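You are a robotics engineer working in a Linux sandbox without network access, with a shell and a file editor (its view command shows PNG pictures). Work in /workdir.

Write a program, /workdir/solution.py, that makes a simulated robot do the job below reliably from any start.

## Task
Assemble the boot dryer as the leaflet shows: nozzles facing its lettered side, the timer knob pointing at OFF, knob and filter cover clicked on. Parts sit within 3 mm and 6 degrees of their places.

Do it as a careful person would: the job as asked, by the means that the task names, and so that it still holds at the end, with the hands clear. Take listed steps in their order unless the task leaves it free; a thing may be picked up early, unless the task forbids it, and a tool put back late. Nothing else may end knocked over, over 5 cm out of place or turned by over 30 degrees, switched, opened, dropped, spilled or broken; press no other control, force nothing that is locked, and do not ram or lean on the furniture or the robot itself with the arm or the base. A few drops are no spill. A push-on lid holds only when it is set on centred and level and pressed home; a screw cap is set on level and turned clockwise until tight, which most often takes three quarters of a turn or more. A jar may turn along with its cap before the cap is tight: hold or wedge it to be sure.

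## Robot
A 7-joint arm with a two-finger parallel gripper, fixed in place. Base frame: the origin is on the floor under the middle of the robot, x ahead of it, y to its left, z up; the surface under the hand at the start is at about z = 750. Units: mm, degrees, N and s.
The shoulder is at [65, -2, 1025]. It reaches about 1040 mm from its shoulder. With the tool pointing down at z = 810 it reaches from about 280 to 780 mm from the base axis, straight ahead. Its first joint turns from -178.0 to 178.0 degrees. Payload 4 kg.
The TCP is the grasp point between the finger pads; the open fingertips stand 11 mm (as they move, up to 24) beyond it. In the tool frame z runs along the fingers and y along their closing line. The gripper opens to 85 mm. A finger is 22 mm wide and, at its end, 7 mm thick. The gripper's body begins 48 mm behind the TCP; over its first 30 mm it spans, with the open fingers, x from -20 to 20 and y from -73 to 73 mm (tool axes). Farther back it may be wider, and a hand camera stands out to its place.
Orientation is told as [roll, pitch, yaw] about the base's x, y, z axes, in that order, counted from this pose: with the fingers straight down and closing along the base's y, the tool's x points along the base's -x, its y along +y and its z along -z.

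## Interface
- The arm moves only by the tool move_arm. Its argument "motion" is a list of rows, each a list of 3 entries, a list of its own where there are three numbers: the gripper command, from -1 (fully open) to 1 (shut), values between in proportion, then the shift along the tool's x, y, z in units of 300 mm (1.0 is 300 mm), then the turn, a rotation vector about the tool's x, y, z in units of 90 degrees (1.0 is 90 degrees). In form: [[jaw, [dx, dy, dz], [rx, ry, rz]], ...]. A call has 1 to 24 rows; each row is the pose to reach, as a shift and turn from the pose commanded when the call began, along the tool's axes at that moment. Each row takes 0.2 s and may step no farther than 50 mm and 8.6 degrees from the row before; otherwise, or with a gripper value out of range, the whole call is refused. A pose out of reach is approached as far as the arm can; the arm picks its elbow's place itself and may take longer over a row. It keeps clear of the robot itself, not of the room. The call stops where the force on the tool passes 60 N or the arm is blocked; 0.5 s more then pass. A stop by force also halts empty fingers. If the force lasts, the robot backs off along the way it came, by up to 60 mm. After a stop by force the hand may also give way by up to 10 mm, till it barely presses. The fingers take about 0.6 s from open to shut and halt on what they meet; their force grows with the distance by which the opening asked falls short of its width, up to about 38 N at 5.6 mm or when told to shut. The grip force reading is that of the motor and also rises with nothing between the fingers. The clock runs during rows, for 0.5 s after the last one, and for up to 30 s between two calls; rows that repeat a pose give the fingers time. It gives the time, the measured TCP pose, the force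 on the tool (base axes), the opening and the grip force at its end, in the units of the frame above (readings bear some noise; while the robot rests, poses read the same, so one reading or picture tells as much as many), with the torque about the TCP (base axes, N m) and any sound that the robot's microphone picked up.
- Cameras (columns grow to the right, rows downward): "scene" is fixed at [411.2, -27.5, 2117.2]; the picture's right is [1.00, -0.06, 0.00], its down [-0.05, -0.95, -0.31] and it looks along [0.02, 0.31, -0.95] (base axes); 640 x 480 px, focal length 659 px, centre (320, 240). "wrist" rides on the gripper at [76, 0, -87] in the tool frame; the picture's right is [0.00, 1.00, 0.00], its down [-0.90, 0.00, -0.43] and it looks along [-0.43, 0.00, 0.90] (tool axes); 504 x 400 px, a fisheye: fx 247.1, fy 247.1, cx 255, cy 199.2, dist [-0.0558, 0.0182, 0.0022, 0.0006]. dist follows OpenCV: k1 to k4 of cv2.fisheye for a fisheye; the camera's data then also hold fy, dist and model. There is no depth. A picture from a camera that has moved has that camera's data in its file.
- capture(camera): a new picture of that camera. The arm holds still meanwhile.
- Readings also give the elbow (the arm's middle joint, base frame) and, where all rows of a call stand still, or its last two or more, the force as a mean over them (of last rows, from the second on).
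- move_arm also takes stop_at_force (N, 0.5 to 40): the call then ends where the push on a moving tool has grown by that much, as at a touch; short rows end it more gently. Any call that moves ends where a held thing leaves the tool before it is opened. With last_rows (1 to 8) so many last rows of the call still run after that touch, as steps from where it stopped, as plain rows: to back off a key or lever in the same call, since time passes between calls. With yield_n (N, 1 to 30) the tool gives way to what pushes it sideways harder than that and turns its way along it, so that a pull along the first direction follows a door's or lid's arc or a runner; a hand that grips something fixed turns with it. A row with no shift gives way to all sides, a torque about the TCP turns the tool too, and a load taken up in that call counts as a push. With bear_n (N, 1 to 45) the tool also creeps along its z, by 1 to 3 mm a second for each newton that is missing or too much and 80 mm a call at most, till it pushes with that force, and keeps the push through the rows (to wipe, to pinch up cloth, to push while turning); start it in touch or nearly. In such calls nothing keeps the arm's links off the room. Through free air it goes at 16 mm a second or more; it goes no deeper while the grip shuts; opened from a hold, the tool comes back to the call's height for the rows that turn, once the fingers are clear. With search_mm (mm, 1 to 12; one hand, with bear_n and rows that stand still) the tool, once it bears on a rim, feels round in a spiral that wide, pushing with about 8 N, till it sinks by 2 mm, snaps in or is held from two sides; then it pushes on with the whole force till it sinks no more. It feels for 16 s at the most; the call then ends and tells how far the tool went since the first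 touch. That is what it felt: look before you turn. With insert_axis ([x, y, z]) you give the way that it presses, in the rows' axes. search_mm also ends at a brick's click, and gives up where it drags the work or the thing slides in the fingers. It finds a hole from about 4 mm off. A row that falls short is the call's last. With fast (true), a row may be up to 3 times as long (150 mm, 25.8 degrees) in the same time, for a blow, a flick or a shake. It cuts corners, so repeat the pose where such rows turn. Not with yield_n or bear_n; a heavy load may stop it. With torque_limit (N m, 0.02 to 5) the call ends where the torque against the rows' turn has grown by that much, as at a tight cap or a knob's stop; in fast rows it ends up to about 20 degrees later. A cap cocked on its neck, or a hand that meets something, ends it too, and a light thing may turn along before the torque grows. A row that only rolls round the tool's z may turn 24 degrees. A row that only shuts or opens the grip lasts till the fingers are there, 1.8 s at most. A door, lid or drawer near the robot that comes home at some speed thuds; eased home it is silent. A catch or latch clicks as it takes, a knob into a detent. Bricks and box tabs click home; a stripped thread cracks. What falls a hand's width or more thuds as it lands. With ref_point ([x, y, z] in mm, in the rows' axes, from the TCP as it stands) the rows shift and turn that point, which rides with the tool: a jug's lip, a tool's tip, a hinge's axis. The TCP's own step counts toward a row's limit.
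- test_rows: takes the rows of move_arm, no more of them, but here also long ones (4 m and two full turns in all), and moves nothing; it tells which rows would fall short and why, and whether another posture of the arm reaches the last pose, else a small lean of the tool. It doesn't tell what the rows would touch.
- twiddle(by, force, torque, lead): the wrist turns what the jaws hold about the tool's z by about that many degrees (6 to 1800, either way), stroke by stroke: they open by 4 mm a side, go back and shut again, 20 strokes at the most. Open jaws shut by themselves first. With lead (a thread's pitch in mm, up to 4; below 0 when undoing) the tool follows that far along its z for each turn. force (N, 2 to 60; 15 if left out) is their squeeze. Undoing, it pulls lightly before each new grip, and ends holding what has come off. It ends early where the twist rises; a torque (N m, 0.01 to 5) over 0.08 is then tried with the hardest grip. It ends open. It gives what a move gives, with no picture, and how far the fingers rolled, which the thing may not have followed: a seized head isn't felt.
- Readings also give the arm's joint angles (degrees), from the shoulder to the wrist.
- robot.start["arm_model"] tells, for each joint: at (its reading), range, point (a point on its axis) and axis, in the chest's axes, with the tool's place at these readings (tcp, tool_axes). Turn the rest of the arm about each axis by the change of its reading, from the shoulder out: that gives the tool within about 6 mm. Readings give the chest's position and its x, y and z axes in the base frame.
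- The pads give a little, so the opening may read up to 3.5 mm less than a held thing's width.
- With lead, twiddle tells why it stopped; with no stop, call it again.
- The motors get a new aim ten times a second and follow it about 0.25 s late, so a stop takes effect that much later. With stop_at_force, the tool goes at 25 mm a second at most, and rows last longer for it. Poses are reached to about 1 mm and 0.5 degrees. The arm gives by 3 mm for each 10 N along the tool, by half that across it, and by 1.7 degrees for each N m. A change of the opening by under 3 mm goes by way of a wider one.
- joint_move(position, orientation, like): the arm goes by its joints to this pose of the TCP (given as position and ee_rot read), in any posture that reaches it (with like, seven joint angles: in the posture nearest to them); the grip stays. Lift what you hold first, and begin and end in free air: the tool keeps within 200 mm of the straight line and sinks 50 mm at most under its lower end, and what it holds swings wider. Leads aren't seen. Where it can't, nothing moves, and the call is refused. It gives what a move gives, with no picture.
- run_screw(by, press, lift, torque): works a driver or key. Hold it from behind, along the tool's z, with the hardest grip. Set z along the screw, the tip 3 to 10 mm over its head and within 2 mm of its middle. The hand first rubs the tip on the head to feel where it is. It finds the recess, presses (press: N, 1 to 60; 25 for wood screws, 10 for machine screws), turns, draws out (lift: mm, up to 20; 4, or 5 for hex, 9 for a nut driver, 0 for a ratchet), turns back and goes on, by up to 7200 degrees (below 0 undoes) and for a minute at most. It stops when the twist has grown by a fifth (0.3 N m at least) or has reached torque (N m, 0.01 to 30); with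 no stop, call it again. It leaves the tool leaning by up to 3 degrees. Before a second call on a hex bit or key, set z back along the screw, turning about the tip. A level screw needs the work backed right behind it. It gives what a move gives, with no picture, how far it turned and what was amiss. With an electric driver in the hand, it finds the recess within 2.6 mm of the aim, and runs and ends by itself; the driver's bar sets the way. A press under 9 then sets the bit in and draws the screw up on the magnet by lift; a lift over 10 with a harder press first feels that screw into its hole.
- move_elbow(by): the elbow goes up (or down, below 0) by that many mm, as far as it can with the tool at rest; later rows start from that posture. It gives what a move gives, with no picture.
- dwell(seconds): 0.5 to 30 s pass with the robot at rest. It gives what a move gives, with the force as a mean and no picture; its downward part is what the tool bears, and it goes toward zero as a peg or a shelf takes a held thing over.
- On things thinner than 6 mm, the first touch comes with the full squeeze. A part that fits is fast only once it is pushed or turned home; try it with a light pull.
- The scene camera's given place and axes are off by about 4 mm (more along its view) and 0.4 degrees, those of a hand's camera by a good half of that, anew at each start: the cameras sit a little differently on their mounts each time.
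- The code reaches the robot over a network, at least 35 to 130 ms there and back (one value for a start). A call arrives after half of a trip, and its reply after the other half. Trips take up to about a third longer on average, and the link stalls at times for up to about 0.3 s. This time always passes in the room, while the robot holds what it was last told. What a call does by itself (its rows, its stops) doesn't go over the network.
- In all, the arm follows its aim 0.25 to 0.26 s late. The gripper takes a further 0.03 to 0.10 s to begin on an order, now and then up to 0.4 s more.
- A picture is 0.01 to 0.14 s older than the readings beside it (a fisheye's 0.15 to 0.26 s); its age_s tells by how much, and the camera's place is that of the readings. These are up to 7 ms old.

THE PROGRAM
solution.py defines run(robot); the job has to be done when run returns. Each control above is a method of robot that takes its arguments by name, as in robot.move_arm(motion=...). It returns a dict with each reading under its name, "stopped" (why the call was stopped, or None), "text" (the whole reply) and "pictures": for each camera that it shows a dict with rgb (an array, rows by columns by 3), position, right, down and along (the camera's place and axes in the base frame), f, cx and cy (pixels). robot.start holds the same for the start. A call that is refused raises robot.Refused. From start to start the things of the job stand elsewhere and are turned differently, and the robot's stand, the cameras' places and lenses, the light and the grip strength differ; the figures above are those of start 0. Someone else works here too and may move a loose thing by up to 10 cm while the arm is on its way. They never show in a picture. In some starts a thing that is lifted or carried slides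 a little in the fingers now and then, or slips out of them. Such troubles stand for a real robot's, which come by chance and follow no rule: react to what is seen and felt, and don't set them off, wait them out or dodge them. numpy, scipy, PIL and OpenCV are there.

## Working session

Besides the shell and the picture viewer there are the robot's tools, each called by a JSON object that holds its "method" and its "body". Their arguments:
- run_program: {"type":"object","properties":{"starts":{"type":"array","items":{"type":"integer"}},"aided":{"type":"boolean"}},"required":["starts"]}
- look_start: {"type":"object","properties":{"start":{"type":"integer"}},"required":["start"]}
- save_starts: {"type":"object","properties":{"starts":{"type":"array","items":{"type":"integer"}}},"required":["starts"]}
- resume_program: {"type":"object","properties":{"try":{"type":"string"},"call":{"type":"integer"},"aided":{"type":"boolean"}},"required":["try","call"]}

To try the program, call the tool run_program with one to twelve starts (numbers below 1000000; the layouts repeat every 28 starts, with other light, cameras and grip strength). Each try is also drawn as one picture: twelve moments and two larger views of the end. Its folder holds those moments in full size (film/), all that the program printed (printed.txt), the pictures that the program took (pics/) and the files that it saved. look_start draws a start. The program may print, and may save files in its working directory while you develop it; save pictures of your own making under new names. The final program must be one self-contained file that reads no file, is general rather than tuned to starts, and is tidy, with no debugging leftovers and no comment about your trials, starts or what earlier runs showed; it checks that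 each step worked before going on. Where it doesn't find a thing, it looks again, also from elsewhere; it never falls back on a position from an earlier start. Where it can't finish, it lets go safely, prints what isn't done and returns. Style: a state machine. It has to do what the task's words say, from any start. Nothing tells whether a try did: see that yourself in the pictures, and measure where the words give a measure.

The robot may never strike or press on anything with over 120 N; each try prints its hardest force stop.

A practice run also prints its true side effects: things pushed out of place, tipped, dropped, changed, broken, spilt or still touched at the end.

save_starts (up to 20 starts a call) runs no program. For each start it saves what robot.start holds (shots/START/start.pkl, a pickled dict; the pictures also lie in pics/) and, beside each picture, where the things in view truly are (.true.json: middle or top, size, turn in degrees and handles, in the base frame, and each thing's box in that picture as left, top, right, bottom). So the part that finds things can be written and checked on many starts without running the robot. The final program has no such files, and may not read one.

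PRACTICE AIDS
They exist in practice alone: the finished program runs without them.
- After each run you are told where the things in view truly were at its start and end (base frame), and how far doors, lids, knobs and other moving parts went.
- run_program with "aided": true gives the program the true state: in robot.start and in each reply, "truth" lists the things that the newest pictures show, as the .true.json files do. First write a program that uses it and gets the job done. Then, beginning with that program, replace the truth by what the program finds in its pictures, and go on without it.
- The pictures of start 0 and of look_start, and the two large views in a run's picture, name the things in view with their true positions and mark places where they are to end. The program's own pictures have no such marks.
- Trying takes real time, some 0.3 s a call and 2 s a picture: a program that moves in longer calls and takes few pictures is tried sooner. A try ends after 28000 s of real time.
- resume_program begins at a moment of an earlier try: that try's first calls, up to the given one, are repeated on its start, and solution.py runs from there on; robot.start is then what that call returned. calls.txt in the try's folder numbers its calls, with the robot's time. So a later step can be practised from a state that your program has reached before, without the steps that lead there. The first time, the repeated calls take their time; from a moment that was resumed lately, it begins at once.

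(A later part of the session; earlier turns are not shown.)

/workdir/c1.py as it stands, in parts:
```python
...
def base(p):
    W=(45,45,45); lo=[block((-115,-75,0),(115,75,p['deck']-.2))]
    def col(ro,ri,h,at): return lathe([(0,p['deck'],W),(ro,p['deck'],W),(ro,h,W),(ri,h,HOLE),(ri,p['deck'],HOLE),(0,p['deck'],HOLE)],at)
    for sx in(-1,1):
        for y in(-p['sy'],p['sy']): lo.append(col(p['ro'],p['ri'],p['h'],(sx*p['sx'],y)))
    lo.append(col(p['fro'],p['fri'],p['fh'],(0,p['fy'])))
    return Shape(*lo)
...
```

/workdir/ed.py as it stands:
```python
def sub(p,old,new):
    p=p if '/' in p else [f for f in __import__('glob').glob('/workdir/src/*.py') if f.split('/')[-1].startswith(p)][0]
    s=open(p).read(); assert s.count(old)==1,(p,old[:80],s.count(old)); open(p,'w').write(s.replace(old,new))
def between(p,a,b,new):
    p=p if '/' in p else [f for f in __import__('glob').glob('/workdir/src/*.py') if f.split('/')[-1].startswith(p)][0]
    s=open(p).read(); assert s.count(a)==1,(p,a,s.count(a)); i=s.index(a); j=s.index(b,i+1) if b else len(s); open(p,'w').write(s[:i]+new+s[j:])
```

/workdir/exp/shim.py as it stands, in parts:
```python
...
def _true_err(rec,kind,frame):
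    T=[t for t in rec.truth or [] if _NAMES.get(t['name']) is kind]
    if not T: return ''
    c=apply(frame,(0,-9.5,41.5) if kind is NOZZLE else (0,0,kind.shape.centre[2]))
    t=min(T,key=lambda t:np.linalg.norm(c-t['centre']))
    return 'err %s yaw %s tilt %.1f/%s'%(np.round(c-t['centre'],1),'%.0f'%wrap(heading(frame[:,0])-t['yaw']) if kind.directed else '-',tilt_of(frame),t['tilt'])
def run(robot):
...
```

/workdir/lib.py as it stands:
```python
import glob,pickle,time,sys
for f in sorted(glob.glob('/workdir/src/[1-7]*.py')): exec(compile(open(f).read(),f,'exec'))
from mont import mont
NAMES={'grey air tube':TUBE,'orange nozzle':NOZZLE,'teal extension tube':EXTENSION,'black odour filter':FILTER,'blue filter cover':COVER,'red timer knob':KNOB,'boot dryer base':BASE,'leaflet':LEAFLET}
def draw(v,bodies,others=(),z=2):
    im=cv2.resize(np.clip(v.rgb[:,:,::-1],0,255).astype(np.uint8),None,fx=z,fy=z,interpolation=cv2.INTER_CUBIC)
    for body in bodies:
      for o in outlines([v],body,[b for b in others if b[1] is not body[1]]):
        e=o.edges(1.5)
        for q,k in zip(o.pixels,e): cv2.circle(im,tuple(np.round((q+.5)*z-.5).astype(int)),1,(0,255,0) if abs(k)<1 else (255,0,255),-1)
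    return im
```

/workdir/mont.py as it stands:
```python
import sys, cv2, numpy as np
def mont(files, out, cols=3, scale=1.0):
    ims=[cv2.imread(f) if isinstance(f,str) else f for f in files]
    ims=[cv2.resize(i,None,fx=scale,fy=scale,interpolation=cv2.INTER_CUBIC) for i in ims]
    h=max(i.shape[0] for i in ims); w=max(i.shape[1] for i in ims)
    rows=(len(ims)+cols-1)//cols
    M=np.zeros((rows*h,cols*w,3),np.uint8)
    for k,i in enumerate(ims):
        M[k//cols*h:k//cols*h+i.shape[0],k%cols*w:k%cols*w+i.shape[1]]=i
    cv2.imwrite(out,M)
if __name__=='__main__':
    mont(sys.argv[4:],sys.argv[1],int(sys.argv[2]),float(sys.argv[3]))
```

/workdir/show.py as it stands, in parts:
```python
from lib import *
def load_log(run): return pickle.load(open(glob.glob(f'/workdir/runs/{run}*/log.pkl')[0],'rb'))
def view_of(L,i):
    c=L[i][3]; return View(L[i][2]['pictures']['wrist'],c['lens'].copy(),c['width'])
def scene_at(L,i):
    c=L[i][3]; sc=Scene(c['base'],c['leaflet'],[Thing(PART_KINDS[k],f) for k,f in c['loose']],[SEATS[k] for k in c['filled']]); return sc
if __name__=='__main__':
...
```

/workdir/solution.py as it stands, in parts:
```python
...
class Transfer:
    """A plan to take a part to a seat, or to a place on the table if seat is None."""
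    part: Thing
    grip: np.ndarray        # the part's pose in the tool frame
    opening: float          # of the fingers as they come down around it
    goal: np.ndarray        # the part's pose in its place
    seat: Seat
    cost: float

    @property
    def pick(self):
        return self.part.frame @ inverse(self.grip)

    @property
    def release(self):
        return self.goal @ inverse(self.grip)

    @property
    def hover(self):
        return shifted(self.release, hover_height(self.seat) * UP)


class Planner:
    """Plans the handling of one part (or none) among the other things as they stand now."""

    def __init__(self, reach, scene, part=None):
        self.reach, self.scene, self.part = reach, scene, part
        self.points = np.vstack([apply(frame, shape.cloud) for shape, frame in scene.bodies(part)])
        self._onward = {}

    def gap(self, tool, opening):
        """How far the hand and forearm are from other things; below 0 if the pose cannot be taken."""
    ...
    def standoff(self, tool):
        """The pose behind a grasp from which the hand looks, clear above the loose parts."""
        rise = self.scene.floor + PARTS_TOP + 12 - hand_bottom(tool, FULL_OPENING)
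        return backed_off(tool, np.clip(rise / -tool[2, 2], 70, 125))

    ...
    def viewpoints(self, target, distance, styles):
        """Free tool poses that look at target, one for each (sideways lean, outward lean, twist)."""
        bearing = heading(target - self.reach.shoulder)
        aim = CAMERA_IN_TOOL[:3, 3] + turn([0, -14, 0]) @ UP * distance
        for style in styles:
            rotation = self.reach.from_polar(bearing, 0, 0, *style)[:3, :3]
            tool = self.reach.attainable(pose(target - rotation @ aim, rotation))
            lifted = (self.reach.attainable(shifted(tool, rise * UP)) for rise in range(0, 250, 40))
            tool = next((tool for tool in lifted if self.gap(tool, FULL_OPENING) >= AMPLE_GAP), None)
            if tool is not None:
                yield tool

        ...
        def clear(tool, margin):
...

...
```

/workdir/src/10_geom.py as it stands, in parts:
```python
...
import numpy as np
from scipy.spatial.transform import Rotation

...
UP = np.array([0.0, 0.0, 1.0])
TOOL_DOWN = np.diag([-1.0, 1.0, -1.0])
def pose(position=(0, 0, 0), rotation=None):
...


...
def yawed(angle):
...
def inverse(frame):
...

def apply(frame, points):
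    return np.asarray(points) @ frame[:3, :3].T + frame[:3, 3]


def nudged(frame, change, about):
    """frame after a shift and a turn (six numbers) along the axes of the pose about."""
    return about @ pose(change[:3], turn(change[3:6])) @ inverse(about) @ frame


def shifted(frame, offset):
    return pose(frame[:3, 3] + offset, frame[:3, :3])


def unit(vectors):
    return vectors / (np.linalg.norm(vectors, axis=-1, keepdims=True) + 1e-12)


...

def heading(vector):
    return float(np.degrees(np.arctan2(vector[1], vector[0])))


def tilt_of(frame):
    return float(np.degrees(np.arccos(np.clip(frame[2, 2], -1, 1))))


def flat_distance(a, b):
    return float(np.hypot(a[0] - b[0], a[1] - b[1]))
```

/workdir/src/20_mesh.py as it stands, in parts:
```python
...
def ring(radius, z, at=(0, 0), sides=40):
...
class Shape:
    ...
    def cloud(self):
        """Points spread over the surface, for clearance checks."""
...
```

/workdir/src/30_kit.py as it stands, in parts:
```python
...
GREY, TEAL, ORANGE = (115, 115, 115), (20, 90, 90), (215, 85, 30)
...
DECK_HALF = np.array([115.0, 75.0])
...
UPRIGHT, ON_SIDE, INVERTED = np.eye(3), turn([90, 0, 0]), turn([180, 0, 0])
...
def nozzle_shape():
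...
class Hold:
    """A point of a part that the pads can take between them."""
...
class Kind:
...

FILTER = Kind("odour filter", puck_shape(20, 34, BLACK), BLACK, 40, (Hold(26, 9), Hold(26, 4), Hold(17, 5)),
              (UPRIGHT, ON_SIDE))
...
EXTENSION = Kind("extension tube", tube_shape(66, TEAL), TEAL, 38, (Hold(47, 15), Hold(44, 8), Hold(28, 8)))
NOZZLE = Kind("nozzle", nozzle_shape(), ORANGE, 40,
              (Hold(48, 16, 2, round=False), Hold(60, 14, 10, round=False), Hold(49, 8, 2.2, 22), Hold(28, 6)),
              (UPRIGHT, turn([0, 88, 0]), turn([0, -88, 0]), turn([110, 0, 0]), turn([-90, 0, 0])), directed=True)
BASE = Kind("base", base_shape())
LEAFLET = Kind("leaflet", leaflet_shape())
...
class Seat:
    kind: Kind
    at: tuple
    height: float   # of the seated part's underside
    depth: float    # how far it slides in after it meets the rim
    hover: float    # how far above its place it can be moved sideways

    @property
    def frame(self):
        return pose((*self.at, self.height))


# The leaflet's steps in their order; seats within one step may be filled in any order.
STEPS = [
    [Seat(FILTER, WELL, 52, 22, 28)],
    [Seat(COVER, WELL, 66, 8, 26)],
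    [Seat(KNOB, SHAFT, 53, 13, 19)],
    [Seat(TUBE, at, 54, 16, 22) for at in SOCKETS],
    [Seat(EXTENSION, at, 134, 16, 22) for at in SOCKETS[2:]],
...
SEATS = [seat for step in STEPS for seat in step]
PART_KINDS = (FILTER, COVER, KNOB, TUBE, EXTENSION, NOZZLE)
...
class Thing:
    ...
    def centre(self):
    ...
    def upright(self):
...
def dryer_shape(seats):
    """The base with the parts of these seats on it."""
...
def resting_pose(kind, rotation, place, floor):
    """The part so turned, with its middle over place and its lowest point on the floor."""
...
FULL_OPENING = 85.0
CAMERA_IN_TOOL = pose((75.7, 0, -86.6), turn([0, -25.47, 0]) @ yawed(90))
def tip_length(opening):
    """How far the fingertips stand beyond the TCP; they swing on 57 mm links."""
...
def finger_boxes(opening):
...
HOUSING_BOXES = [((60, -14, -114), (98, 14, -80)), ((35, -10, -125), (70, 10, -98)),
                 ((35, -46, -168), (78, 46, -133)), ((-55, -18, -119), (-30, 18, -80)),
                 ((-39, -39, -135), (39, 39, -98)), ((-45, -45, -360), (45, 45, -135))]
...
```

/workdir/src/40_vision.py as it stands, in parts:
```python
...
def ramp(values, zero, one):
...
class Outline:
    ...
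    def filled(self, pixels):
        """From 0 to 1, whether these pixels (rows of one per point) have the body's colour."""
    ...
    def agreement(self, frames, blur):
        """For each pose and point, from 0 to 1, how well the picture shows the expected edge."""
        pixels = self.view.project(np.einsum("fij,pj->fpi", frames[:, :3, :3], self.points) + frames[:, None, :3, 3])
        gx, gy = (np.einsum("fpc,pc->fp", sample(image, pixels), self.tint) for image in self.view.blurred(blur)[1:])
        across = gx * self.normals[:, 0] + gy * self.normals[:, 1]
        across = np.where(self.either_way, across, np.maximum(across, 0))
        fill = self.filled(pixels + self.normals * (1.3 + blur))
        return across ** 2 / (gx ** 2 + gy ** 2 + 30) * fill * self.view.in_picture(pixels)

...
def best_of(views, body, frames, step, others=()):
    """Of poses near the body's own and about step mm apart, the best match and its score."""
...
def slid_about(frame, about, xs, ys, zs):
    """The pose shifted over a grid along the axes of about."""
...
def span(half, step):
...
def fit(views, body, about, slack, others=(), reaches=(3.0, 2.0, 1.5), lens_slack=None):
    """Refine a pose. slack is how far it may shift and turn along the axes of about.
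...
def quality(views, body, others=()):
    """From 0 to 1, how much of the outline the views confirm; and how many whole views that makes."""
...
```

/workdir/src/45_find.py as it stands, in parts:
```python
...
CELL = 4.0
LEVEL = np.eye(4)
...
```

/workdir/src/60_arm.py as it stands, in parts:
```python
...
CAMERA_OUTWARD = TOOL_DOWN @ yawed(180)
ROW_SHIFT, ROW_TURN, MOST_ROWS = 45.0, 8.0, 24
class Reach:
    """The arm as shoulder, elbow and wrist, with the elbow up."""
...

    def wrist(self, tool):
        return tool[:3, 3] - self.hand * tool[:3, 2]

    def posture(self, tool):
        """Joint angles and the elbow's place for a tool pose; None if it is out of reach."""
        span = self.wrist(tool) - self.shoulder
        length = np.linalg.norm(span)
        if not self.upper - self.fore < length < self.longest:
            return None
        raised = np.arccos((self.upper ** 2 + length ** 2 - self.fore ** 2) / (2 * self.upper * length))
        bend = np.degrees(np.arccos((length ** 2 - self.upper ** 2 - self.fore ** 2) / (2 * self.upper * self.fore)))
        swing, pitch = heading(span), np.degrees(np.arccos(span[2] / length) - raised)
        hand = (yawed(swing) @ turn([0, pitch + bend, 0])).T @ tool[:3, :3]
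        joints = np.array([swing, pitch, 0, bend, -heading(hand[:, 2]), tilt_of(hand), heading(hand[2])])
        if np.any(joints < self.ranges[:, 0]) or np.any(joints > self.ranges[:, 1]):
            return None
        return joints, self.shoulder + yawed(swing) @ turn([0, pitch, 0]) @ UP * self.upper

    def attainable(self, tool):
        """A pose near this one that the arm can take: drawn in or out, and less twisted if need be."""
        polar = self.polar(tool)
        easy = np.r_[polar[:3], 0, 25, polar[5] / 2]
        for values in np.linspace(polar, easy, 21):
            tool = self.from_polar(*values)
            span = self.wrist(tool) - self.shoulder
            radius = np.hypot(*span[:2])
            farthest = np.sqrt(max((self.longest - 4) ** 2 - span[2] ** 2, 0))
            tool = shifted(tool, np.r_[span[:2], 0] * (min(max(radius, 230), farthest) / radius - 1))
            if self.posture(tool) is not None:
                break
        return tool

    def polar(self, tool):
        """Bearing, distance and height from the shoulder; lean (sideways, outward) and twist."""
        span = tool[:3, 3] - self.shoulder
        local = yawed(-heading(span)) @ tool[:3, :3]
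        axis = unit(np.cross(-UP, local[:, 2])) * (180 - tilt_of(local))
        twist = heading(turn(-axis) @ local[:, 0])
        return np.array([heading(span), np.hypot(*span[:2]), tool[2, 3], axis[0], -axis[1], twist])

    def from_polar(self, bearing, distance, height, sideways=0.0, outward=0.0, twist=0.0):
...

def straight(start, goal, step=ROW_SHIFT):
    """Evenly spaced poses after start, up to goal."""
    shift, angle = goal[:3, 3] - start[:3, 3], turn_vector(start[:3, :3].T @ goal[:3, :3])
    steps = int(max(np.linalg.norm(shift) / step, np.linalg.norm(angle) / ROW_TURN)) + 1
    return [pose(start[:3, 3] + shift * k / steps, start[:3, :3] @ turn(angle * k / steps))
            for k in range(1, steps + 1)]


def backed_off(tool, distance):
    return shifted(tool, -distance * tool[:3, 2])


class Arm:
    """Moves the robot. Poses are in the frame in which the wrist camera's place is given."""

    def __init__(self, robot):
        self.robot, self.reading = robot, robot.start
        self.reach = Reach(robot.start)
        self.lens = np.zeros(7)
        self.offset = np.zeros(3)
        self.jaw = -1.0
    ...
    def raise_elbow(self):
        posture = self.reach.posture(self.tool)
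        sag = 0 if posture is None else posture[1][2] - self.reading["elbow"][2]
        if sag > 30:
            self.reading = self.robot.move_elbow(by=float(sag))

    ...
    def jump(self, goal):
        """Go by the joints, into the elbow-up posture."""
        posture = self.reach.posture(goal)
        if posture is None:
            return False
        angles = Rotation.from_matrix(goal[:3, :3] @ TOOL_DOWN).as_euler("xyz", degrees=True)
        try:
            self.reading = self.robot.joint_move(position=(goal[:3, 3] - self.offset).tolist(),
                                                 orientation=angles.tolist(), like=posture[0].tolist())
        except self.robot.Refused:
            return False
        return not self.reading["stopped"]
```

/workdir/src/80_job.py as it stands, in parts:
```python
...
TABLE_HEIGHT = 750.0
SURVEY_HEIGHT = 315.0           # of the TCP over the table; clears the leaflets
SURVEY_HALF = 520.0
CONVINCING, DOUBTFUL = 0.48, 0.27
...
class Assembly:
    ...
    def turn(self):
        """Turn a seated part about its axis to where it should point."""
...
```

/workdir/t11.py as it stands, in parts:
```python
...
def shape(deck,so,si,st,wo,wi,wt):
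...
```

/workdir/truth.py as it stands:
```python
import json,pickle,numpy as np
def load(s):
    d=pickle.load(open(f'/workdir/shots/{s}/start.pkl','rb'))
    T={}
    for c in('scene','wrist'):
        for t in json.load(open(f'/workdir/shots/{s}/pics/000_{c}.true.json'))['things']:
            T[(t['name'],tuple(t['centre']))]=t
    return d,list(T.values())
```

View /workdir/v/a.png

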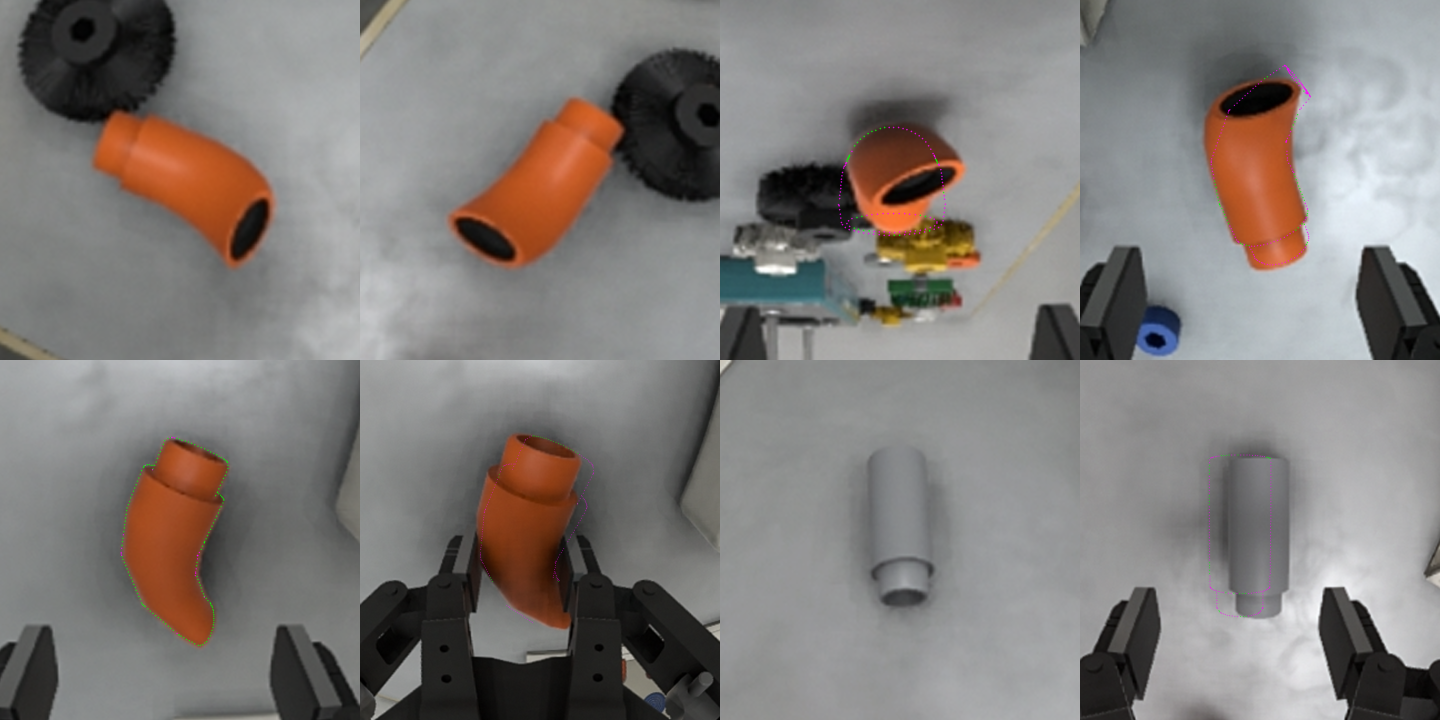

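```bash
cd /workdir && cat > t14.py <<'E'
from show import *
from scipy.spatial import ConvexHull
from scipy.optimize import minimize
np.set_printoptions(suppress=True,linewidth=200,precision=2)
S=NOZZLE.shape
def rot_up(u):
    u=unit(np.array(u,float)); ax=np.cross(u,UP); return turn(unit(ax)*np.degrees(np.arctan2(np.linalg.norm(ax),u[2])))
def fit6(L,idx,p):
    V=[view_of(L,i) for i in idx]; best=[]
    for R in Rotation.random(500,random_state=0).as_matrix():
        f=resting_pose(NOZZLE,R,p,750)
        if np.ptp(S.corners@R[2])>62: continue
        best.append(best_of(V,(S,f),slid_about(f,LEVEL,span(12,6),span(12,6),[0]),8))
    out=[]
    for f,s in sorted(best,key=lambda m:-m[1])[:6]:
        for _ in range(2): f=fit(V,(S,f),pose(apply(f,S.centre)),[5,5,5,15,15,15],reaches=(6,4,3,2,1.5))
        out.append((quality(V,(S,f))[0],f))
    q,f=max(out,key=lambda m:m[0]); print('q %.2f'%q,'up in part',f[2,:3],'tilt %.1f'%tilt_of(f),'low %.1f'%apply(f,S.corners)[:,2].min(),apply(f,(0,-9.5,41.5)))
def caps(L,a,b): return [i for i in range(a,b) if L[i][0]=='capture']
L=load_log('017_start9'); fit6(L,caps(L,261,272),(165,418))
L=load_log('017_start15'); fit6(L,caps(L,330,346),(370,619)); fit6(L,caps(L,245,256),(757,139))
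area=np.linalg.norm(np.cross(S.quads[:,2]-S.quads[:,0],S.quads[:,3]-S.quads[:,1]),axis=1)*(S.colours[:,0]>100)*(S.middles[:,2]>0.1); com=area@S.middles/area.sum(); print('com',com)
H=ConvexHull(S.corners); N=-H.equations[:,:3]; h=np.array([(com@n-(S.corners@n).min()) for n in N])
for k in np.argsort(h):
    near=N@N[k]>np.cos(np.radians(12))
    if h[k]<=h[near].min()+1e-6 and N[k,0]>=-0.01 and h[k]<45: print(N[k],'h %.1f tilt %.0f'%(h[k],np.degrees(np.arccos(N[k,2]))),'n',near.sum())
E
OMP_NUM_THREADS=1 python t14.py | uniq
```

```text
q 0.47 up in part [-0.86  0.49 -0.12] tilt 96.7 low 732.0 [162.48 416.46 765.48]
q 0.79 up in part [-0.4  -0.89 -0.21] tilt 102.2 low 749.2 [370.26 618.62 775.26]
q 0.87 up in part [ 1.   -0.06  0.08] tilt 85.6 low 747.0 [757.79 140.18 768.37]
com [-0.   -6.56 44.08]
[ 0.99 -0.11  0.01] h 19.9 tilt 90 n 13
[0.02 0.94 0.33] h 21.7 tilt 71 n 11
[ 0.07 -0.74 -0.67] h 23.7 tilt 132 n 6
[ 0.97  0.1  -0.23] h 29.1 tilt 103 n 2
[0.07 0.84 0.54] h 29.8 tilt 57 n 6
[ 0.86 -0.02 -0.51] h 33.2 tilt 121 n 2
[ 0.71 -0.1  -0.69] h 34.7 tilt 134 n 4
[ 0.    0.94 -0.34] h 38.5 tilt 110 n 38
[-0.  0.  1.] h 44.1 tilt 0 n 38
```

```bash
cd /workdir && cp -r src src_v1 && python - <<'E'
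from ed import *
between('10','def apply(frame','def nudged','''def apply(frame, points):
    """The points moved by a pose; with a stack of poses, one set of points for each."""
    origin = frame[:3, 3] if frame.ndim == 2 else frame[:, None, :3, 3]
    return np.asarray(points) @ np.swapaxes(frame[..., :3, :3], -1, -2) + origin


''')
between('10','def shifted(','def unit','''def shifted(frame, offset):
    result = frame.copy()
    result[..., :3, 3] += offset
    return result


''')
between('10','def heading(','def flat_distance','''def heading(vector):
    return np.degrees(np.arctan2(vector[..., 1], vector[..., 0]))


def tilt_of(frame):
    return np.degrees(np.arccos(np.clip(frame[..., 2, 2], -1, 1)))


def tipped(up):
    """The least rotation that makes a direction point up."""
    up = unit(np.asarray(up, float))
    return turn(unit(np.cross(up, UP)) * np.degrees(np.arccos(up[2])))


''')
between('10','def flat_distance',None,'''def flat_distance(a, b):
    return np.linalg.norm(np.asarray(a)[..., :2] - np.asarray(b)[..., :2], axis=-1)


''')
sub('10','from scipy.spatial.transform','from scipy.spatial import ConvexHull\nfrom scipy.spatial.transform')
sub('40','np.einsum("fij,pj->fpi", frames[:, :3, :3], self.points) + frames[:, None, :3, 3]','apply(frames, self.points)')
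between('60','    def wrist(self','def straight(','''    def wrist(self, tool):
        return tool[..., :3, 3] - self.hand * tool[..., :3, 2]

    def postures(self, tools):
        """For a stack of tool poses: whether the arm can take them, its joint angles, and the elbow's place."""
        span = self.wrist(tools) - self.shoulder
        distance = np.linalg.norm(span, axis=1)
        length = np.clip(distance, self.upper - self.fore + 1, self.longest)
        raised = np.arccos((self.upper ** 2 + length ** 2 - self.fore ** 2) / (2 * self.upper * length))
        bend = np.degrees(np.arccos((length ** 2 - self.upper ** 2 - self.fore ** 2) / (2 * self.upper * self.fore)))
        swing, pitch = heading(span), np.degrees(np.arccos(span[:, 2] / distance) - raised)
        upper_arm, forearm = (Rotation.from_euler("ZY", np.c_[swing, down], degrees=True) for down in (pitch, pitch + bend))
        hand = forearm.inv().as_matrix() @ tools[:, :3, :3]
        joints = np.c_[swing, pitch, 0 * swing, bend, -heading(hand[:, :, 2]), tilt_of(hand), heading(hand[:, 2])]
        possible = (length == distance) & np.all((joints >= self.ranges[:, 0]) & (joints <= self.ranges[:, 1]), 1)
        return possible, joints, self.shoulder + upper_arm.apply(UP * self.upper)

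    def posture(self, tool):
        return tuple(values[0] for values in self.postures(tool[None]))

    def attainable(self, tool):
        """A pose near this one that the arm can take: drawn in or out, and less twisted if need be."""
        polar = self.polar(tool)
        easy = np.r_[polar[:3], 0, 25, polar[5] / 2]
        for values in np.linspace(polar, easy, 21):
            tool = self.from_polar(*values)
            span = self.wrist(tool) - self.shoulder
            radius = np.hypot(*span[:2])
            farthest = np.sqrt(max((self.longest - 1) ** 2 - span[2] ** 2, 0))
            tool = shifted(tool, np.r_[span[:2], 0] * (min(max(radius, 200), farthest) / radius - 1))
            if self.posture(tool)[0]:
                break
        return tool

    def polar(self, tool):
        """Bearing, distance and height from the shoulder; lean (sideways, outward) and twist."""
        span = tool[:3, 3] - self.shoulder
        local = yawed(-heading(span)) @ tool[:3, :3]
        axis = unit(np.cross(-UP, local[:, 2])) * (180 - tilt_of(local))
        twist = heading(turn(-axis) @ local[:, 0])
        return np.array([heading(span), np.hypot(*span[:2]), tool[2, 3], axis[0], -axis[1], twist])

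    def from_polar(self, bearing, distance, height, sideways=0.0, outward=0.0, twist=0.0):
        position = np.r_[self.shoulder[:2], height] + yawed(bearing) @ (distance, 0, 0)
        return pose(position, yawed(bearing) @ turn([sideways, -outward, 0]) @ yawed(twist) @ CAMERA_OUTWARD)

    def track(self, start, goal, step, via=()):
        """Level poses from start to goal, turning on the way so that the wrist never winds past its stop."""
        first, last = self.polar(start), self.polar(goal)
        corners = np.array([start[:3, 3], *via, goal[:3, 3]]) - self.shoulder
        run = np.r_[0, np.cumsum(flat_distance(corners[1:], corners[:-1]) + 1e-6)]
        bearing, _, _, sideways, outward, twist = last - first
        steps = int(max(run[-1] / step, np.linalg.norm([sideways, outward, bearing + twist]) / (ROW_TURN - 1))) + 1
        places = np.array([np.interp(np.linspace(0, run[-1], steps + 1), run, corners[:, k]) for k in (0, 1)]).T
        return np.array([self.from_polar(heading(place), np.hypot(*place), first[2], *lean)
                         for place, lean in zip(places, np.linspace(first[3:], last[3:], steps + 1))])


''')
between('60','def backed_off','class Arm','''def backed_off(tool, distance):
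    return shifted(tool, -distance * tool[..., :3, 2])


''')
sub('60','''        posture = self.reach.posture(self.tool)
        sag = 0 if posture is None else posture[1][2] - self.reading["elbow"][2]
        if sag > 30:''','''        possible, _, elbow = self.reach.posture(self.tool)
        sag = elbow[2] - self.reading["elbow"][2]
        if possible and sag > 30:''')
sub('60','''        posture = self.reach.posture(goal)
        if posture is None:''','''        possible, joints, _ = self.reach.posture(goal)
        if not possible:''')
sub('60','like=posture[0].tolist()','like=joints.tolist()')
between('30','NOZZLE = Kind(','BASE = Kind','''NOZZLE = Kind("nozzle", nozzle_shape(), ORANGE, 40,
              (Hold(48, 16, 2, round=False), Hold(60, 14, 10, round=False), Hold(29, 6), Hold(50, 8, 2.2, 22)),
              (UPRIGHT, *map(tipped, NOZZLE_RESTS)), directed=True)
''')
sub('30','''FILTER = Kind(''','''# The directions in a fallen nozzle that may point up: on a side, on its back, or on its mouth.
NOZZLE_RESTS = [(1, -0.1, 0), (-1, -0.1, 0), (0.5, -0.85, -0.2), (-0.5, -0.85, -0.2), (0, -0.97, -0.25),
                (0, -0.74, -0.67), (0, 0.94, 0.33)]

FILTER = Kind(''')
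E
cat > src/65_scene.py <<'E'
# ----------------------------------------------------------------------------
# What is known of the table.
# ----------------------------------------------------------------------------

CLUTTER_HEIGHT = 40.0
RELIEF_HALF, RELIEF_CELL = 800.0, 2.0


def disc(radius, cell):
    return cv2.getStructuringElement(cv2.MORPH_ELLIPSE, (2 * int(radius / cell) + 1,) * 2)


@dataclass
class Scene:
    base: np.ndarray = None
    leaflet: np.ndarray = None
    loose: list = field(default_factory=list)
    filled: list = field(default_factory=list)
    clutter: np.ndarray = field(default_factory=lambda: np.zeros((0, 3)))
    borders: np.ndarray = None      # of the area that the kit stands on, which is surely table

    @property
    def floor(self):
        return self.base[2, 3]

    @property
    def dryer(self):
        return dryer_shape(tuple(self.filled)), self.base

    def bodies(self, without=None):
        leaflet = [] if self.leaflet is None else [(LEAFLET.shape, self.leaflet)]
        return [self.dryer, *leaflet, *(part.body for part in self.loose if part is not without)]

    def place_of(self, seat):
        return self.base @ seat.frame

    def open_seats(self):
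        """The empty seats of the first unfinished step."""
        remaining = ([seat for seat in step if seat not in self.filled] for step in STEPS)
        return next((seats for seats in remaining if seats), [])

    def missing(self, kind):
        needed = sum(seat.kind is kind for seat in SEATS if seat not in self.filled)
        return needed - sum(part.kind is kind for part in self.loose)

    def on_deck(self, point):
        return bool(np.all(np.abs(apply(inverse(self.base), point)[:2]) < DECK_HALF + 5))

    def inside(self, points):
        """How far the points lie within the kit's area."""
        return -np.max(points[..., :2] @ self.borders[:, :2].T + self.borders[:, 2], -1)

    def is_clutter(self, point):
        return np.sum(flat_distance(self.clutter, point) < 12) > 15

    def has_room_for(self, part):
        """Whether a part could be there, given the other parts."""
        return all(flat_distance(part.centre, other.centre) > 30 for other in self.loose)

    def add(self, part):
        self.loose.append(part)
        self.clutter = self.clutter[flat_distance(self.clutter, part.centre) > part.kind.shape.radius]

    def set_aside(self, part):
        """Treat something that was taken for a part as clutter."""
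        self.loose.remove(part)
        self.clutter = np.vstack([self.clutter, apply(part.frame, part.kind.shape.cloud)])

    def note_obstacle(self, tool, opening):
        tips = [(0, side * (opening / 2 + 4), tip_length(opening)) for side in (-1, 1)]
        self.clutter = np.vstack([self.clutter, apply(tool, tips)])

    def map_table(self, table):
        """Note the kit's area, and the things on the table that are no part of the kit."""
        fixed = [apply(frame, shape.corners) for shape, frame in self.bodies()[:len(self.bodies()) - len(self.loose)]]
        self.borders = ConvexHull(np.vstack([*fixed, *(part.centre for part in self.loose)])[:, :2]).equations
        covered = np.zeros(table.times_seen.shape, np.uint8)
        for part in self.loose:
            cells = (apply(part.frame, part.kind.shape.corners) - table.points[0, 0])[:, :2] / CELL
            cv2.fillConvexPoly(covered, cv2.convexHull(cells.round().astype(np.int32)), 1)
        bare, covered = table.bare(), cv2.dilate(covered, disc(14, CELL)) > 0
        labels = cv2.connectedComponents(cv2.erode(np.uint8(bare), disc(4, CELL)))[1]
        near_base = (flat_distance(table.points, self.base[:3, 3]) < 200) & (labels > 0)
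        top = np.uint8(labels == np.bincount(labels[near_base], minlength=2)[1:].argmax() + 1)
        outline = cv2.fillConvexPoly(np.zeros_like(top), cv2.convexHull(cv2.findNonZero(top)), 1) > 0
        strange = np.uint8(outline & ~bare & ~covered & (table.times_seen > 1))
        self.clutter = table.points[cv2.morphologyEx(strange, cv2.MORPH_OPEN, disc(8, CELL)) > 0] + CLUTTER_HEIGHT * UP


class Relief:
    """How high things stand on the table, on a grid."""

    def __init__(self, scene, points):
        self.floor, self.corner = scene.floor, scene.base[:2, 3] - RELIEF_HALF
        self.heights = np.zeros((int(2 * RELIEF_HALF / RELIEF_CELL),) * 2, np.float32)
        np.maximum.at(self.heights, self.cells(points), points[:, 2] - self.floor)
        self.heights = cv2.morphologyEx(self.heights, cv2.MORPH_CLOSE, disc(6, RELIEF_CELL))
        self._grown = {}

    def cells(self, points):
        index = np.clip((points[..., :2] - self.corner) / RELIEF_CELL, 0, len(self.heights) - 1).astype(np.int32)
        return index[..., 1], index[..., 0]

    def shortfall(self, points, margin):
        """How far each set of points would have to rise to clear everything by the margin."""
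        if margin not in self._grown:
            raised = np.where(self.heights > 0, self.heights + np.float32(0.7 * margin), np.float32(2.5))
            self._grown[margin] = cv2.dilate(raised, disc(margin, RELIEF_CELL)) + np.float32(self.floor)
        return (self._grown[margin][self.cells(points)] - points[..., 2]).max(-1)

    def room(self, points):
        """The distance from each point to the nearest thing."""
        return cv2.distanceTransform(np.uint8(self.heights == 0), cv2.DIST_L2, 5)[self.cells(points)] * RELIEF_CELL


E
cat > src/70_plan.py <<'E'
# ----------------------------------------------------------------------------
# Planning: grasps, places to put a part, and ways between them.
# ----------------------------------------------------------------------------

LEAST_GAP = 4
GAP_COSTS = ((16, 0.3), (12, 0.6), (8, 1.2), (LEAST_GAP, 4.0))     # for having less than that gap
STOPOVER_COST = 5.0
MOST_LEAN = 72.0
PARTS_TOP = 100.0       # no loose part stands taller
CARRYING_GAP = 30.0     # under a carried part: it has not far to fall, and room to slide
LOOK_HEIGHT = 15.0      # above a seat's hover height, for the first look at it
WITHDRAWAL = 60.0       # of the open hand from a part that it has let go
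SPINS = np.array([pose(rotation=yawed(angle)) for angle in range(0, 360, 15)])
NO_WAY = np.inf


@lru_cache(maxsize=32)
def hand_points(opening):
    """Points on the surface of the hand."""
    points = []
    for boxes, spacing in ((finger_boxes(opening)[:-2], 12), (finger_boxes(opening)[-2:] + HOUSING_BOXES, 24)):
        for low, high in boxes:
            ticks = [np.linspace(a, b, int((b - a) / spacing) + 2) for a, b in zip(low, high)]
            grid = np.array(list(itertools.product(*ticks)))
            points.append(grid[np.any((grid == low) | (grid == high), 1)])
    return np.vstack(points)


def hand_gap(tool, opening, points):
    """The distance from the hand to the nearest of the points."""
    low, high = np.array(finger_boxes(opening) + HOUSING_BOXES, float).transpose(1, 0, 2)[:, :, None]
    local = apply(inverse(tool), points)
    return np.linalg.norm(np.maximum(np.maximum(low - local, local - high), 0), axis=-1).min()


@dataclass
class Grasps:
    """Tool poses in a part's frame. Those of one family differ only by a turn about the part's axis."""
    tools: np.ndarray
    costs: np.ndarray
    families: np.ndarray

    def best_kin(self, costs):
        """For each grasp, the index of the cheapest one in its family."""
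        order = np.lexsort((costs, self.families))
        return order[np.searchsorted(self.families[order], self.families)]


@lru_cache(maxsize=None)
def grasps_of(kind):
    """The grasps with the pads flat on the part's sides."""
    def fits(tool):
        return (hand_gap(tool, kind.width + 6, kind.shape.cloud) > 0.5 and
                all(hand_gap(backed_off(tool, back), kind.width + 12, kind.shape.cloud) > 2.5 for back in (20, 40)))

    found = []
    for (rank, hold), lean in itertools.product(enumerate(kind.holds), range(-180, 180, 10)):
        section = pose((0, -hold.ahead, hold.height), turn([hold.tilt, 0, 0]))
        tools = backed_off(section @ SPINS @ pose(rotation=turn([0, lean, 0]) @ TOOL_DOWN),
                           tip_length(kind.width) - hold.overshoot)
        if kind is NOZZLE:
            found += [([tool], 0.6 * rank) for tool in (tools if hold.round else tools[6::12]) if fits(tool)]
        elif fits(tools[0]):
            found.append((tools, 0.6 * rank))
    rows = [(tool, cost, family) for family, (tools, cost) in enumerate(found) for tool in tools]
    return Grasps(*map(np.array, zip(*rows)))


def hover_height(seat):
    return (seat.hover if seat else 5) + LOOK_HEIGHT


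@dataclass
class Transfer:
    """A plan to take a part to a seat, or to a place on the table if seat is None."""
    part: Thing
    grip: np.ndarray        # the part's pose in the tool frame
    opening: float          # of the fingers as they come down around it
    goal: np.ndarray        # the part's pose in its place
    seat: Seat
    cost: float

    @property
    def pick(self):
        return self.part.frame @ inverse(self.grip)

    @property
    def release(self):
        return self.goal @ inverse(self.grip)

    @property
    def hover(self):
        return shifted(self.release, hover_height(self.seat) * UP)


class Planner:
    """Plans the handling of one part (or none) among the other things as they stand now."""

    def __init__(self, reach, scene, part=None):
        self.reach, self.scene, self.part = reach, scene, part
        points = np.vstack([apply(frame, shape.cloud) for shape, frame in scene.bodies(part)])
        self.known, self.all = Relief(scene, points), Relief(scene, np.vstack([points, scene.clutter]))

    # ---- costs of stacks of tool poses -------------------------------------

    def arm_points(self, tools, opening):
        """Points on the hand and on the underside of the forearm."""
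        wrists, elbows = self.reach.wrist(tools), self.reach.postures(tools)[2]
        axis = np.linspace(wrists, (wrists + elbows) / 2, 5, axis=1)
        underside = np.vstack([ring(55, 0, sides=8), ring(40, -40, sides=8), ring(0, -55, sides=1)])
        forearm = (axis[:, :, None] + underside).reshape(len(tools), -1, 3)
        return np.hstack([apply(tools, hand_points(round(opening))), forearm])

    def strain(self, tools):
        """The cost of poses by their lean and by how near they take the arm to its limits."""
        possible, joints, _ = self.reach.postures(tools)
        lean, bend, twist = 180 - tilt_of(tools), joints[:, 3], np.abs(joints[:, 6])
        costs = ((lean / 30) ** 2 + 2 * np.maximum(-tools[:, 2, 0], 0) + ramp(bend, 35, 15) + ramp(bend, 130, 142)
                 + 0.2 * (twist / 180) ** 2 + ramp(twist, 140, 170))
        for nearby in (backed_off(tools, 70), shifted(tools, 45 * UP)):
            possible &= self.reach.postures(nearby)[0]
        return np.where(possible & (lean < MOST_LEAN), costs, NO_WAY)

    def handling(self, tools, opening):
        """The cost of coming to these poses, or of leaving them, along the fingers."""
        costs = self.strain(tools)
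        tight = np.flatnonzero(costs < NO_WAY)
        if len(tight):
            points = np.hstack([self.arm_points(backed_off(tools[tight], back), opening) for back in (0, 30, 65)])
            for relief, (gap, cost) in zip((self.all,) * len(GAP_COSTS) + (self.known,), (*GAP_COSTS, (LEAST_GAP, NO_WAY))):
                short = relief.shortfall(points, gap) > 0
                tight, points = tight[short], points[short]
                costs[tight] += cost
        return costs

    def let_go_heights(self, tools):
        """How far above its place the part has to be let go, so that the fingers stay clear."""
        points = apply(tools, hand_points(round(self.part.kind.width + 12)))
        return np.maximum(self.known.shortfall(points, LEAST_GAP) + 0.01, 0)

    def placing(self, tools, seat, most_fall):
        """The cost of putting the part down with these poses."""
        costs = self.strain(tools)
        fair = np.flatnonzero(costs < NO_WAY)
        heights = self.let_go_heights(tools[fair]) if most_fall else np.zeros(len(fair))
        costs[fair] = self.handling(shifted(tools[fair], np.minimum(heights, most_fall)[:, None] * UP),
                                    self.part.kind.width + 12) + heights / (10 if seat else 2)
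        return costs

    def seating(self, grasps, seat):
        """For each grasp, the cost of seating the part and the tool's pose for it."""
        tools = self.scene.place_of(seat) @ grasps.tools
        costs = self.placing(tools, seat, 0 if seat.kind.clicks else seat.depth - 7)
        kin = slice(None) if seat.kind.directed else grasps.best_kin(costs)
        return costs[kin], tools[kin]

    def picking(self, frame):
        """For each of the part's grasps, the cost of taking it so and the opening to come with."""
        grasps = grasps_of(self.part.kind)
        openings = np.minimum(self.part.kind.width + np.array([24, 12]), FULL_OPENING)
        costs = np.array([self.handling(frame @ grasps.tools, opening) + k for k, opening in enumerate(openings)])
        return costs.min(0) + grasps.costs, openings[costs.argmin(0)]

    # ---- ways to the seat --------------------------------------------------

    def table_grid(self, spacing, inside):
        ticks = span(RELIEF_HALF, spacing)
        places = self.scene.base[:3, 3] + [(x, y, 0) for x in ticks for y in ticks]
        return places[self.scene.inside(places) > inside]

    @cached_property
    def spots(self):
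        """Free places on the table: where the part is, and the roomiest ones near it."""
        part, places = self.part, self.table_grid(15, 25)
        room = self.all.room(places)
        merit = np.minimum(room, 120) - 0.1 * flat_distance(places, part.centre)
        fallen = not part.upright and self.all.room(part.centre) > part.kind.shape.radius + 8
        chosen = [part.centre] if fallen and self.scene.inside(part.centre) > 0 else []
        for k in np.argsort(-merit):
            if len(chosen) < 8 and room[k] > part.kind.shape.radius + 15 and all(
                    flat_distance(places[k], other) > 70 for other in chosen):
                chosen.append(places[k])
        return chosen

    @cached_property
    def stopovers(self):
        """Resting poses of the part at the free places."""
        part, kind = self.part, self.part.kind
        rotations = list(SPINS[:None if kind is NOZZLE else 1, :3, :3])
        if not part.upright:
            lying = max(kind.rests, key=lambda rest: rest[2] @ part.frame[2, :3]) if kind is NOZZLE else ON_SIDE
            rotations += list(SPINS[::2, :3, :3] @ lying)
        return [Thing(kind, resting_pose(kind, rotation, spot, self.scene.floor))
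                for spot in self.spots for rotation in rotations]

    def setting_down(self, grasps, most_fall=0):
        """For each stopover and grasp, the cost of that pose, and the best grasp of the same family."""
        costs = np.array([self.placing(stop.frame @ grasps.tools, None, most_fall) for stop in self.stopovers])
        return costs, np.array([grasps.best_kin(row) for row in costs])

    def costs_onward(self, seat):
        """For each stopover, the cost of the way from there to the seat."""
        grasps = grasps_of(self.part.kind)
        costs, kin = self.setting_down(grasps)
        seating = self.seating(grasps, seat)[0]
        seating = np.array([seating[grasps.best_kin(seating)] + (0 if stop.ready else NO_WAY) for stop in self.stopovers])
        onward = np.full(len(costs), NO_WAY)
        for _ in range(2):
            by_table = (np.take_along_axis(costs, kin, 1) + onward[:, None]).min(0)
            onward = (costs + grasps.costs + np.minimum(seating, by_table)).min(1) + STOPOVER_COST
        return onward

    def to_seat(self, grasps, picking, openings, seat):
        """The best transfer straight to the seat; its cost is NO_WAY if there is none."""
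        costs, tools = self.seating(grasps, seat)
        k = np.argmin(costs + picking)
        grip = inverse(grasps.tools[k])
        return Transfer(self.part, grip, openings[k], tools[k] @ grip, seat, costs[k] + picking[k])

    def to_table(self, grasps, picking, openings, onward, most_fall=0):
        """The best transfer to a stopover, given the cost of going on from each."""
        costs, kin = self.setting_down(grasps, most_fall)
        ways = np.array([flat_distance(stop.centre, self.part.centre) / 300 for stop in self.stopovers])
        costs = np.take_along_axis(costs, kin, 1) + picking + (onward + ways)[:, None]
        stop, k = np.unravel_index(costs.argmin(), costs.shape)
        grip = inverse(grasps.tools[k])
        release = self.stopovers[stop].frame @ grasps.tools[kin[stop, k]]
        return Transfer(self.part, grip, openings[k], release @ grip, None, costs[stop, k])

    def direct(self, seat):
        picking, openings = self.picking(self.part.frame)
        way = flat_distance(self.part.centre, self.scene.place_of(seat)[:3, 3]) / 300
        return self.to_seat(grasps_of(self.part.kind), picking + (way if self.part.ready else NO_WAY), openings, seat)

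    def indirect(self, seat):
        return self.to_table(grasps_of(self.part.kind), *self.picking(self.part.frame), self.costs_onward(seat))

    def out_of_the_way(self, place):
        """A transfer that clears the part away from a place."""
        onward = [NO_WAY if flat_distance(stop.centre, place) < 150 else 3 * (not stop.upright) for stop in self.stopovers]
        return self.to_table(grasps_of(self.part.kind), *self.picking(self.part.frame), np.array(onward))

    def as_held(self, move, seat):
        """The best way on for a part that is already in the hand: to the seat if one is given, or to the table."""
        spins = SPINS[:1 if self.part.kind is NOZZLE else None]
        grasps = Grasps(spins @ inverse(move.grip), None, np.zeros(len(spins), int))
        picking, openings = np.r_[0, np.full(len(spins) - 1, NO_WAY)], [move.opening] * len(spins)
        if seat:
            return self.to_seat(grasps, picking, openings, seat)
        onward = np.array([8.0 * (not stop.upright) for stop in self.stopovers])
        return self.to_table(grasps, picking, openings, onward, 15)

    # ---- ways through the air ----------------------------------------------

    def standoff(self, tool):
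        """The pose behind a grasp from which the hand looks, clear above the loose parts."""
        rise = self.scene.floor + PARTS_TOP + 12 - apply(tool, hand_points(FULL_OPENING))[:, 2].min()
        choices = (backed_off(tool, back) for back in np.linspace(np.clip(rise / -tool[2, 2], 70, 125), 70, 4))
        return next((choice for choice in choices if self.reach.posture(choice)[0]), backed_off(tool, 70))

    def lift(self, tools, opening, grip=None):
        """How far the poses must rise: a load stays low, an empty hand above all loose parts."""
        points = self.arm_points(tools, opening)
        if grip is None:
            height = PARTS_TOP + 35
        else:
            height, points = CARRYING_GAP, np.hstack([points, apply(tools @ grip, self.part.kind.shape.cloud[::3])])
        return np.maximum(self.all.shortfall(points, 18) + 12, self.scene.floor + height - points[..., 2].min(1))

    def cleared(self, tool, opening, grip=None):
        """A pose near this one that is attainable and clear of everything."""
        for _ in range(3):
            tool = self.reach.attainable(shifted(tool, max(self.lift(tool[None], opening, grip)[0], 0) * UP))
        return tool

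    def viewpoints(self, target, distance, styles):
        """Free tool poses that look at target, one for each (sideways lean, outward lean, twist)."""
        bearing = heading(target - self.reach.shoulder)
        aim = CAMERA_IN_TOOL[:3, 3] + turn([0, -14, 0]) @ UP * distance
        for style in styles:
            rotation = self.reach.from_polar(bearing, 0, 0, *style)[:3, :3]
            tool = pose(target - rotation @ aim, rotation)
            if self.scene.borders is not None and self.scene.inside(tool[:3, 3]) < -120:
                tool[2, 3] = max(tool[2, 3], self.scene.floor + SURVEY_HEIGHT)
            yield self.cleared(self.reach.attainable(tool), FULL_OPENING)

    def route(self, start, goal, opening, step, grip=None):
        """Poses that rise from start and lead to above goal. A load goes where a fall would do least harm."""
        def way(via):
            tools = self.reach.track(start, goal, step, via)
            heights = np.r_[start[2, 3], start[2, 3] + self.lift(tools, opening, grip), goal[2, 3]]
            heights = np.max([heights[:-2], heights[1:-1], heights[2:]], 0)
            run = np.cumsum(np.r_[0, flat_distance(tools[1:, :3, 3], tools[:-1, :3, 3]) + 5])
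            tools[:, 2, 3] = np.max(heights - np.abs(run - run[:, None]), 1)
            harm = 1 + 20 * ~self.reach.postures(tools)[0] + (tools[:, 2, 3] - min(start[2, 3], goal[2, 3])) / 40
            if grip is not None:
                places = apply(tools @ grip, self.part.kind.shape.centre[None])[:, 0]
                harm *= 1 + ramp(self.scene.inside(places), 50, -50) + (self.all.heights[self.all.cells(places)] > 0)
            return np.trapezoid(harm, run), tools

        detours = [] if self.scene.borders is None else self.table_grid(150 if grip is None else 60, 0)
        length = flat_distance(start[:3, 3], goal[:3, 3])
        ways = [way([place]) for place in detours
                if flat_distance(start[:3, 3], place) + flat_distance(place, goal[:3, 3]) < 1.5 * length + 50]
        tools = min([way([]), *ways], key=lambda option: option[0])[1]
        possible = self.reach.postures(tools)[0]
        return [tool if fine else self.cleared(tool, opening, grip) for tool, fine in zip(tools, possible)]


def plan_next(reach, scene, parts, seat):
    """The next transfer towards filling the seat with one of the parts, or None."""
    def cheapest(moves):
        return min((move for move in moves if move.cost < NO_WAY), key=lambda move: move.cost, default=None)

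    planners = [Planner(reach, scene, part) for part in parts]
    moves = [planner.direct(seat) for planner in planners]
    if min(move.cost for move in moves) > STOPOVER_COST + 2:
        moves += [planner.indirect(seat) for planner in planners if planner.spots]
    if cheapest(moves):
        return cheapest(moves)
    place = parts[0].centre
    neighbours = [other for other in scene.loose if 0 < flat_distance(other.centre, place) < 150]
    for other in sorted(neighbours, key=lambda other: flat_distance(other.centre, place)):
        planner = Planner(reach, scene, other)
        if planner.spots and (move := cheapest([planner.out_of_the_way(place)])):
            return move
    return None


E
python - <<'E'
from ed import *
sub('30','''    @property
    def reversed(self):''','''    @property
    def ready(self):
        """Whether it may go straight to its seat; parts that are pressed on are first stood upright."""
        return self.upright or not self.kind.clicks

    @property
    def reversed(self):''')
sub('80','''SURVEY_HEIGHT = 315.0           # of the TCP over the table; clears the leaflets
''','')
sub('70','CARRYING_GAP = 30.0 ','SURVEY_HEIGHT = 315.0   # of the TCP over the table; clears the leaflets\nCARRYING_GAP = 30.0 ')
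import numpy, sys; print(numpy.__version__, sys.version)
E
cat > t6.py <<'E'
from lib import *
from truth import load
np.set_printoptions(suppress=True,linewidth=200)
def scene_of(s):
    d,T=load(s); sc=Scene(); R=Reach(d)
    b=[t for t in T if 'base' in t['name']][0]; sc.base=pose([*b['centre'][:2],750],yawed(b['yaw']))
    for t in T:
        k=NAMES.get(t['name'])
        if k in PART_KINDS:
            f=pose([*t['centre'][:2],750],yawed(t['yaw']))
            sc.loose.append(Thing(k,f@pose([0,9.5,0]) if k is NOZZLE else f))
    az=heading(sc.base[:3,3]-R.shoulder); sc.leaflet=pose(sc.base[:3,3],yawed(az-90))@pose([0,290,0])
    for p in sc.loose:
        while np.linalg.norm(apply(sc.leaflet,LEAFLET.shape.cloud)[:,:2]-p.frame[:2,3],axis=1).min()<45: sc.leaflet=sc.leaflet@pose([0,10,0])
    sc.borders=ConvexHull(np.vstack([*(apply(f,sh.corners) for sh,f in sc.bodies()[:2]),*(p.centre for p in sc.loose)])[:,:2]).equations
    return sc,R
def check(R,sc,m,tool):
    P=Planner(R,sc,m.part); k=m.part.kind; E=Planner(R,sc)
    r1=np.array(E.route(tool,P.standoff(m.pick),m.opening,40)); r2=np.array(P.route(m.pick,m.hover,k.width,20,m.grip))
    bad=lambda Q,r,o:('' if R.postures(r)[0].all() else '!reach')+('' if Q.known.shortfall(Q.arm_points(r,o),8).max()<0 else '!hit')
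    h=apply(r2@m.grip,k.shape.corners)[...,2].min(1)-750
    return ' %s%s:%.1f/%d/%d h%d/%d'%(k.name.split()[-1][:3],'' if m.seat else '(STAGE%d)'%tilt_of(m.goal),m.cost,180-tilt_of(m.pick),180-tilt_of(m.release),np.median(h),len(h))+bad(E,r1,m.opening)+bad(P,r2,k.width)
if __name__=='__main__':
  for s in map(int,sys.argv[1:]):
    sc,R=scene_of(s); t=time.time(); line=''; tool=R.from_polar(heading(sc.base[:3,3]-R.shoulder),450,1060,0,25,0)
    while sc.open_seats() and len(line)<500:
        seats=sc.open_seats(); kind=seats[0].kind
        seat=max(seats,key=lambda q:flat_distance(apply(sc.base,q.frame[:3,3]),R.shoulder))
        parts=[p for p in sc.loose if p.kind is kind]
        if not parts: sc.filled.append(seat); line+=' ?'; continue
        m=plan_next(R,sc,parts,seat)
        if not m: line+=' FAIL-'+kind.name; sc.loose.remove(parts[0]); sc.filled.append(seat); continue
        line+=check(R,sc,m,tool); tool=backed_off(m.release,60)
        if m.seat: sc.loose.remove(m.part); sc.filled.append(m.seat)
        else: m.part.frame=m.goal
    print(s,line,'%.0fs'%(time.time()-t),flush=True)
E
OMP_NUM_THREADS=1 timeout 500 python t6.py 7 8 10 12
```

```text
2.3.5 3.13.15 (main, Aug  5 2026, 12:25:43) [GCC 15.3.0]
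7  fil:3.1/10/10 h85/11 cov:2.1/10/10 h93/17 kno:1.4/0/0 h50/26 tub:1.7/19/19 h93/17 tub:0.8/10/10 h54/11 tub:0.9/10/10 h74/12 tub:0.4/0/0 h85/8 tub:1.6/20/19 h143/13 tub:1.2/10/10 h74/15 noz:1.3/10/10 h162/8 noz:0.7/0/0 h133/20 noz:3.5/30/30 h111/17 noz:1.9/10/10 h90/18 10s
8  fil:2.1/0/0 h89/10 cov:1.7/0/0 h87/14 kno:1.2/0/0 h59/15 tub:0.5/0/0 h77/9 tub:0.3/0/0 h93/6 tub:0.6/0/0 h64/10 tub:0.5/0/0 h76/9 tub:0.9/0/0 h158/17 tub:0.8/0/0 h100/13 noz:0.6/0/0 h125/11 noz:1.4/0/0 h130/28 noz:2.6/5/5 h195/10 noz:1.1/0/0 h94/23 8s
10  fil:2.6/10/10 h93/21 cov:2.0/10/10 h120/15 kno:1.3/0/0 h85/13 tub:1.3/10/10 h93/17 tub:0.7/10/10 h93/6 tub:0.7/0/0 h30/14 tub:1.9/20/19 h74/22 tub:1.6/20/19 h100/19 tub:1.4/10/10 h30/25 noz:1.0/0/0 h52/17 noz:1.3/0/0 h124/26 noz:4.7/20/19 h98/21 noz(STAGE0):9.2/30/30 h30/13 noz:2.8/19/19 h76/25 15s
12  fil:2.8/0/0 h85/12 cov:1.5/0/0 h102/10 kno:1.2/0/0 h52/11 tub:1.1/10/10 h93/15 tub:1.0/10/10 h30/13 tub:1.6/19/19 h114/13 tub:3.3/30/30 h95/25 tub:1.1/10/10 h109/14 tub:0.8/10/10 h137/10 noz:0.4/0/0 h162/8 noz:0.5/0/0 h150/9 noz:2.1/20/19 h199/9 noz:1.9/10/10 h80/19 7s
```

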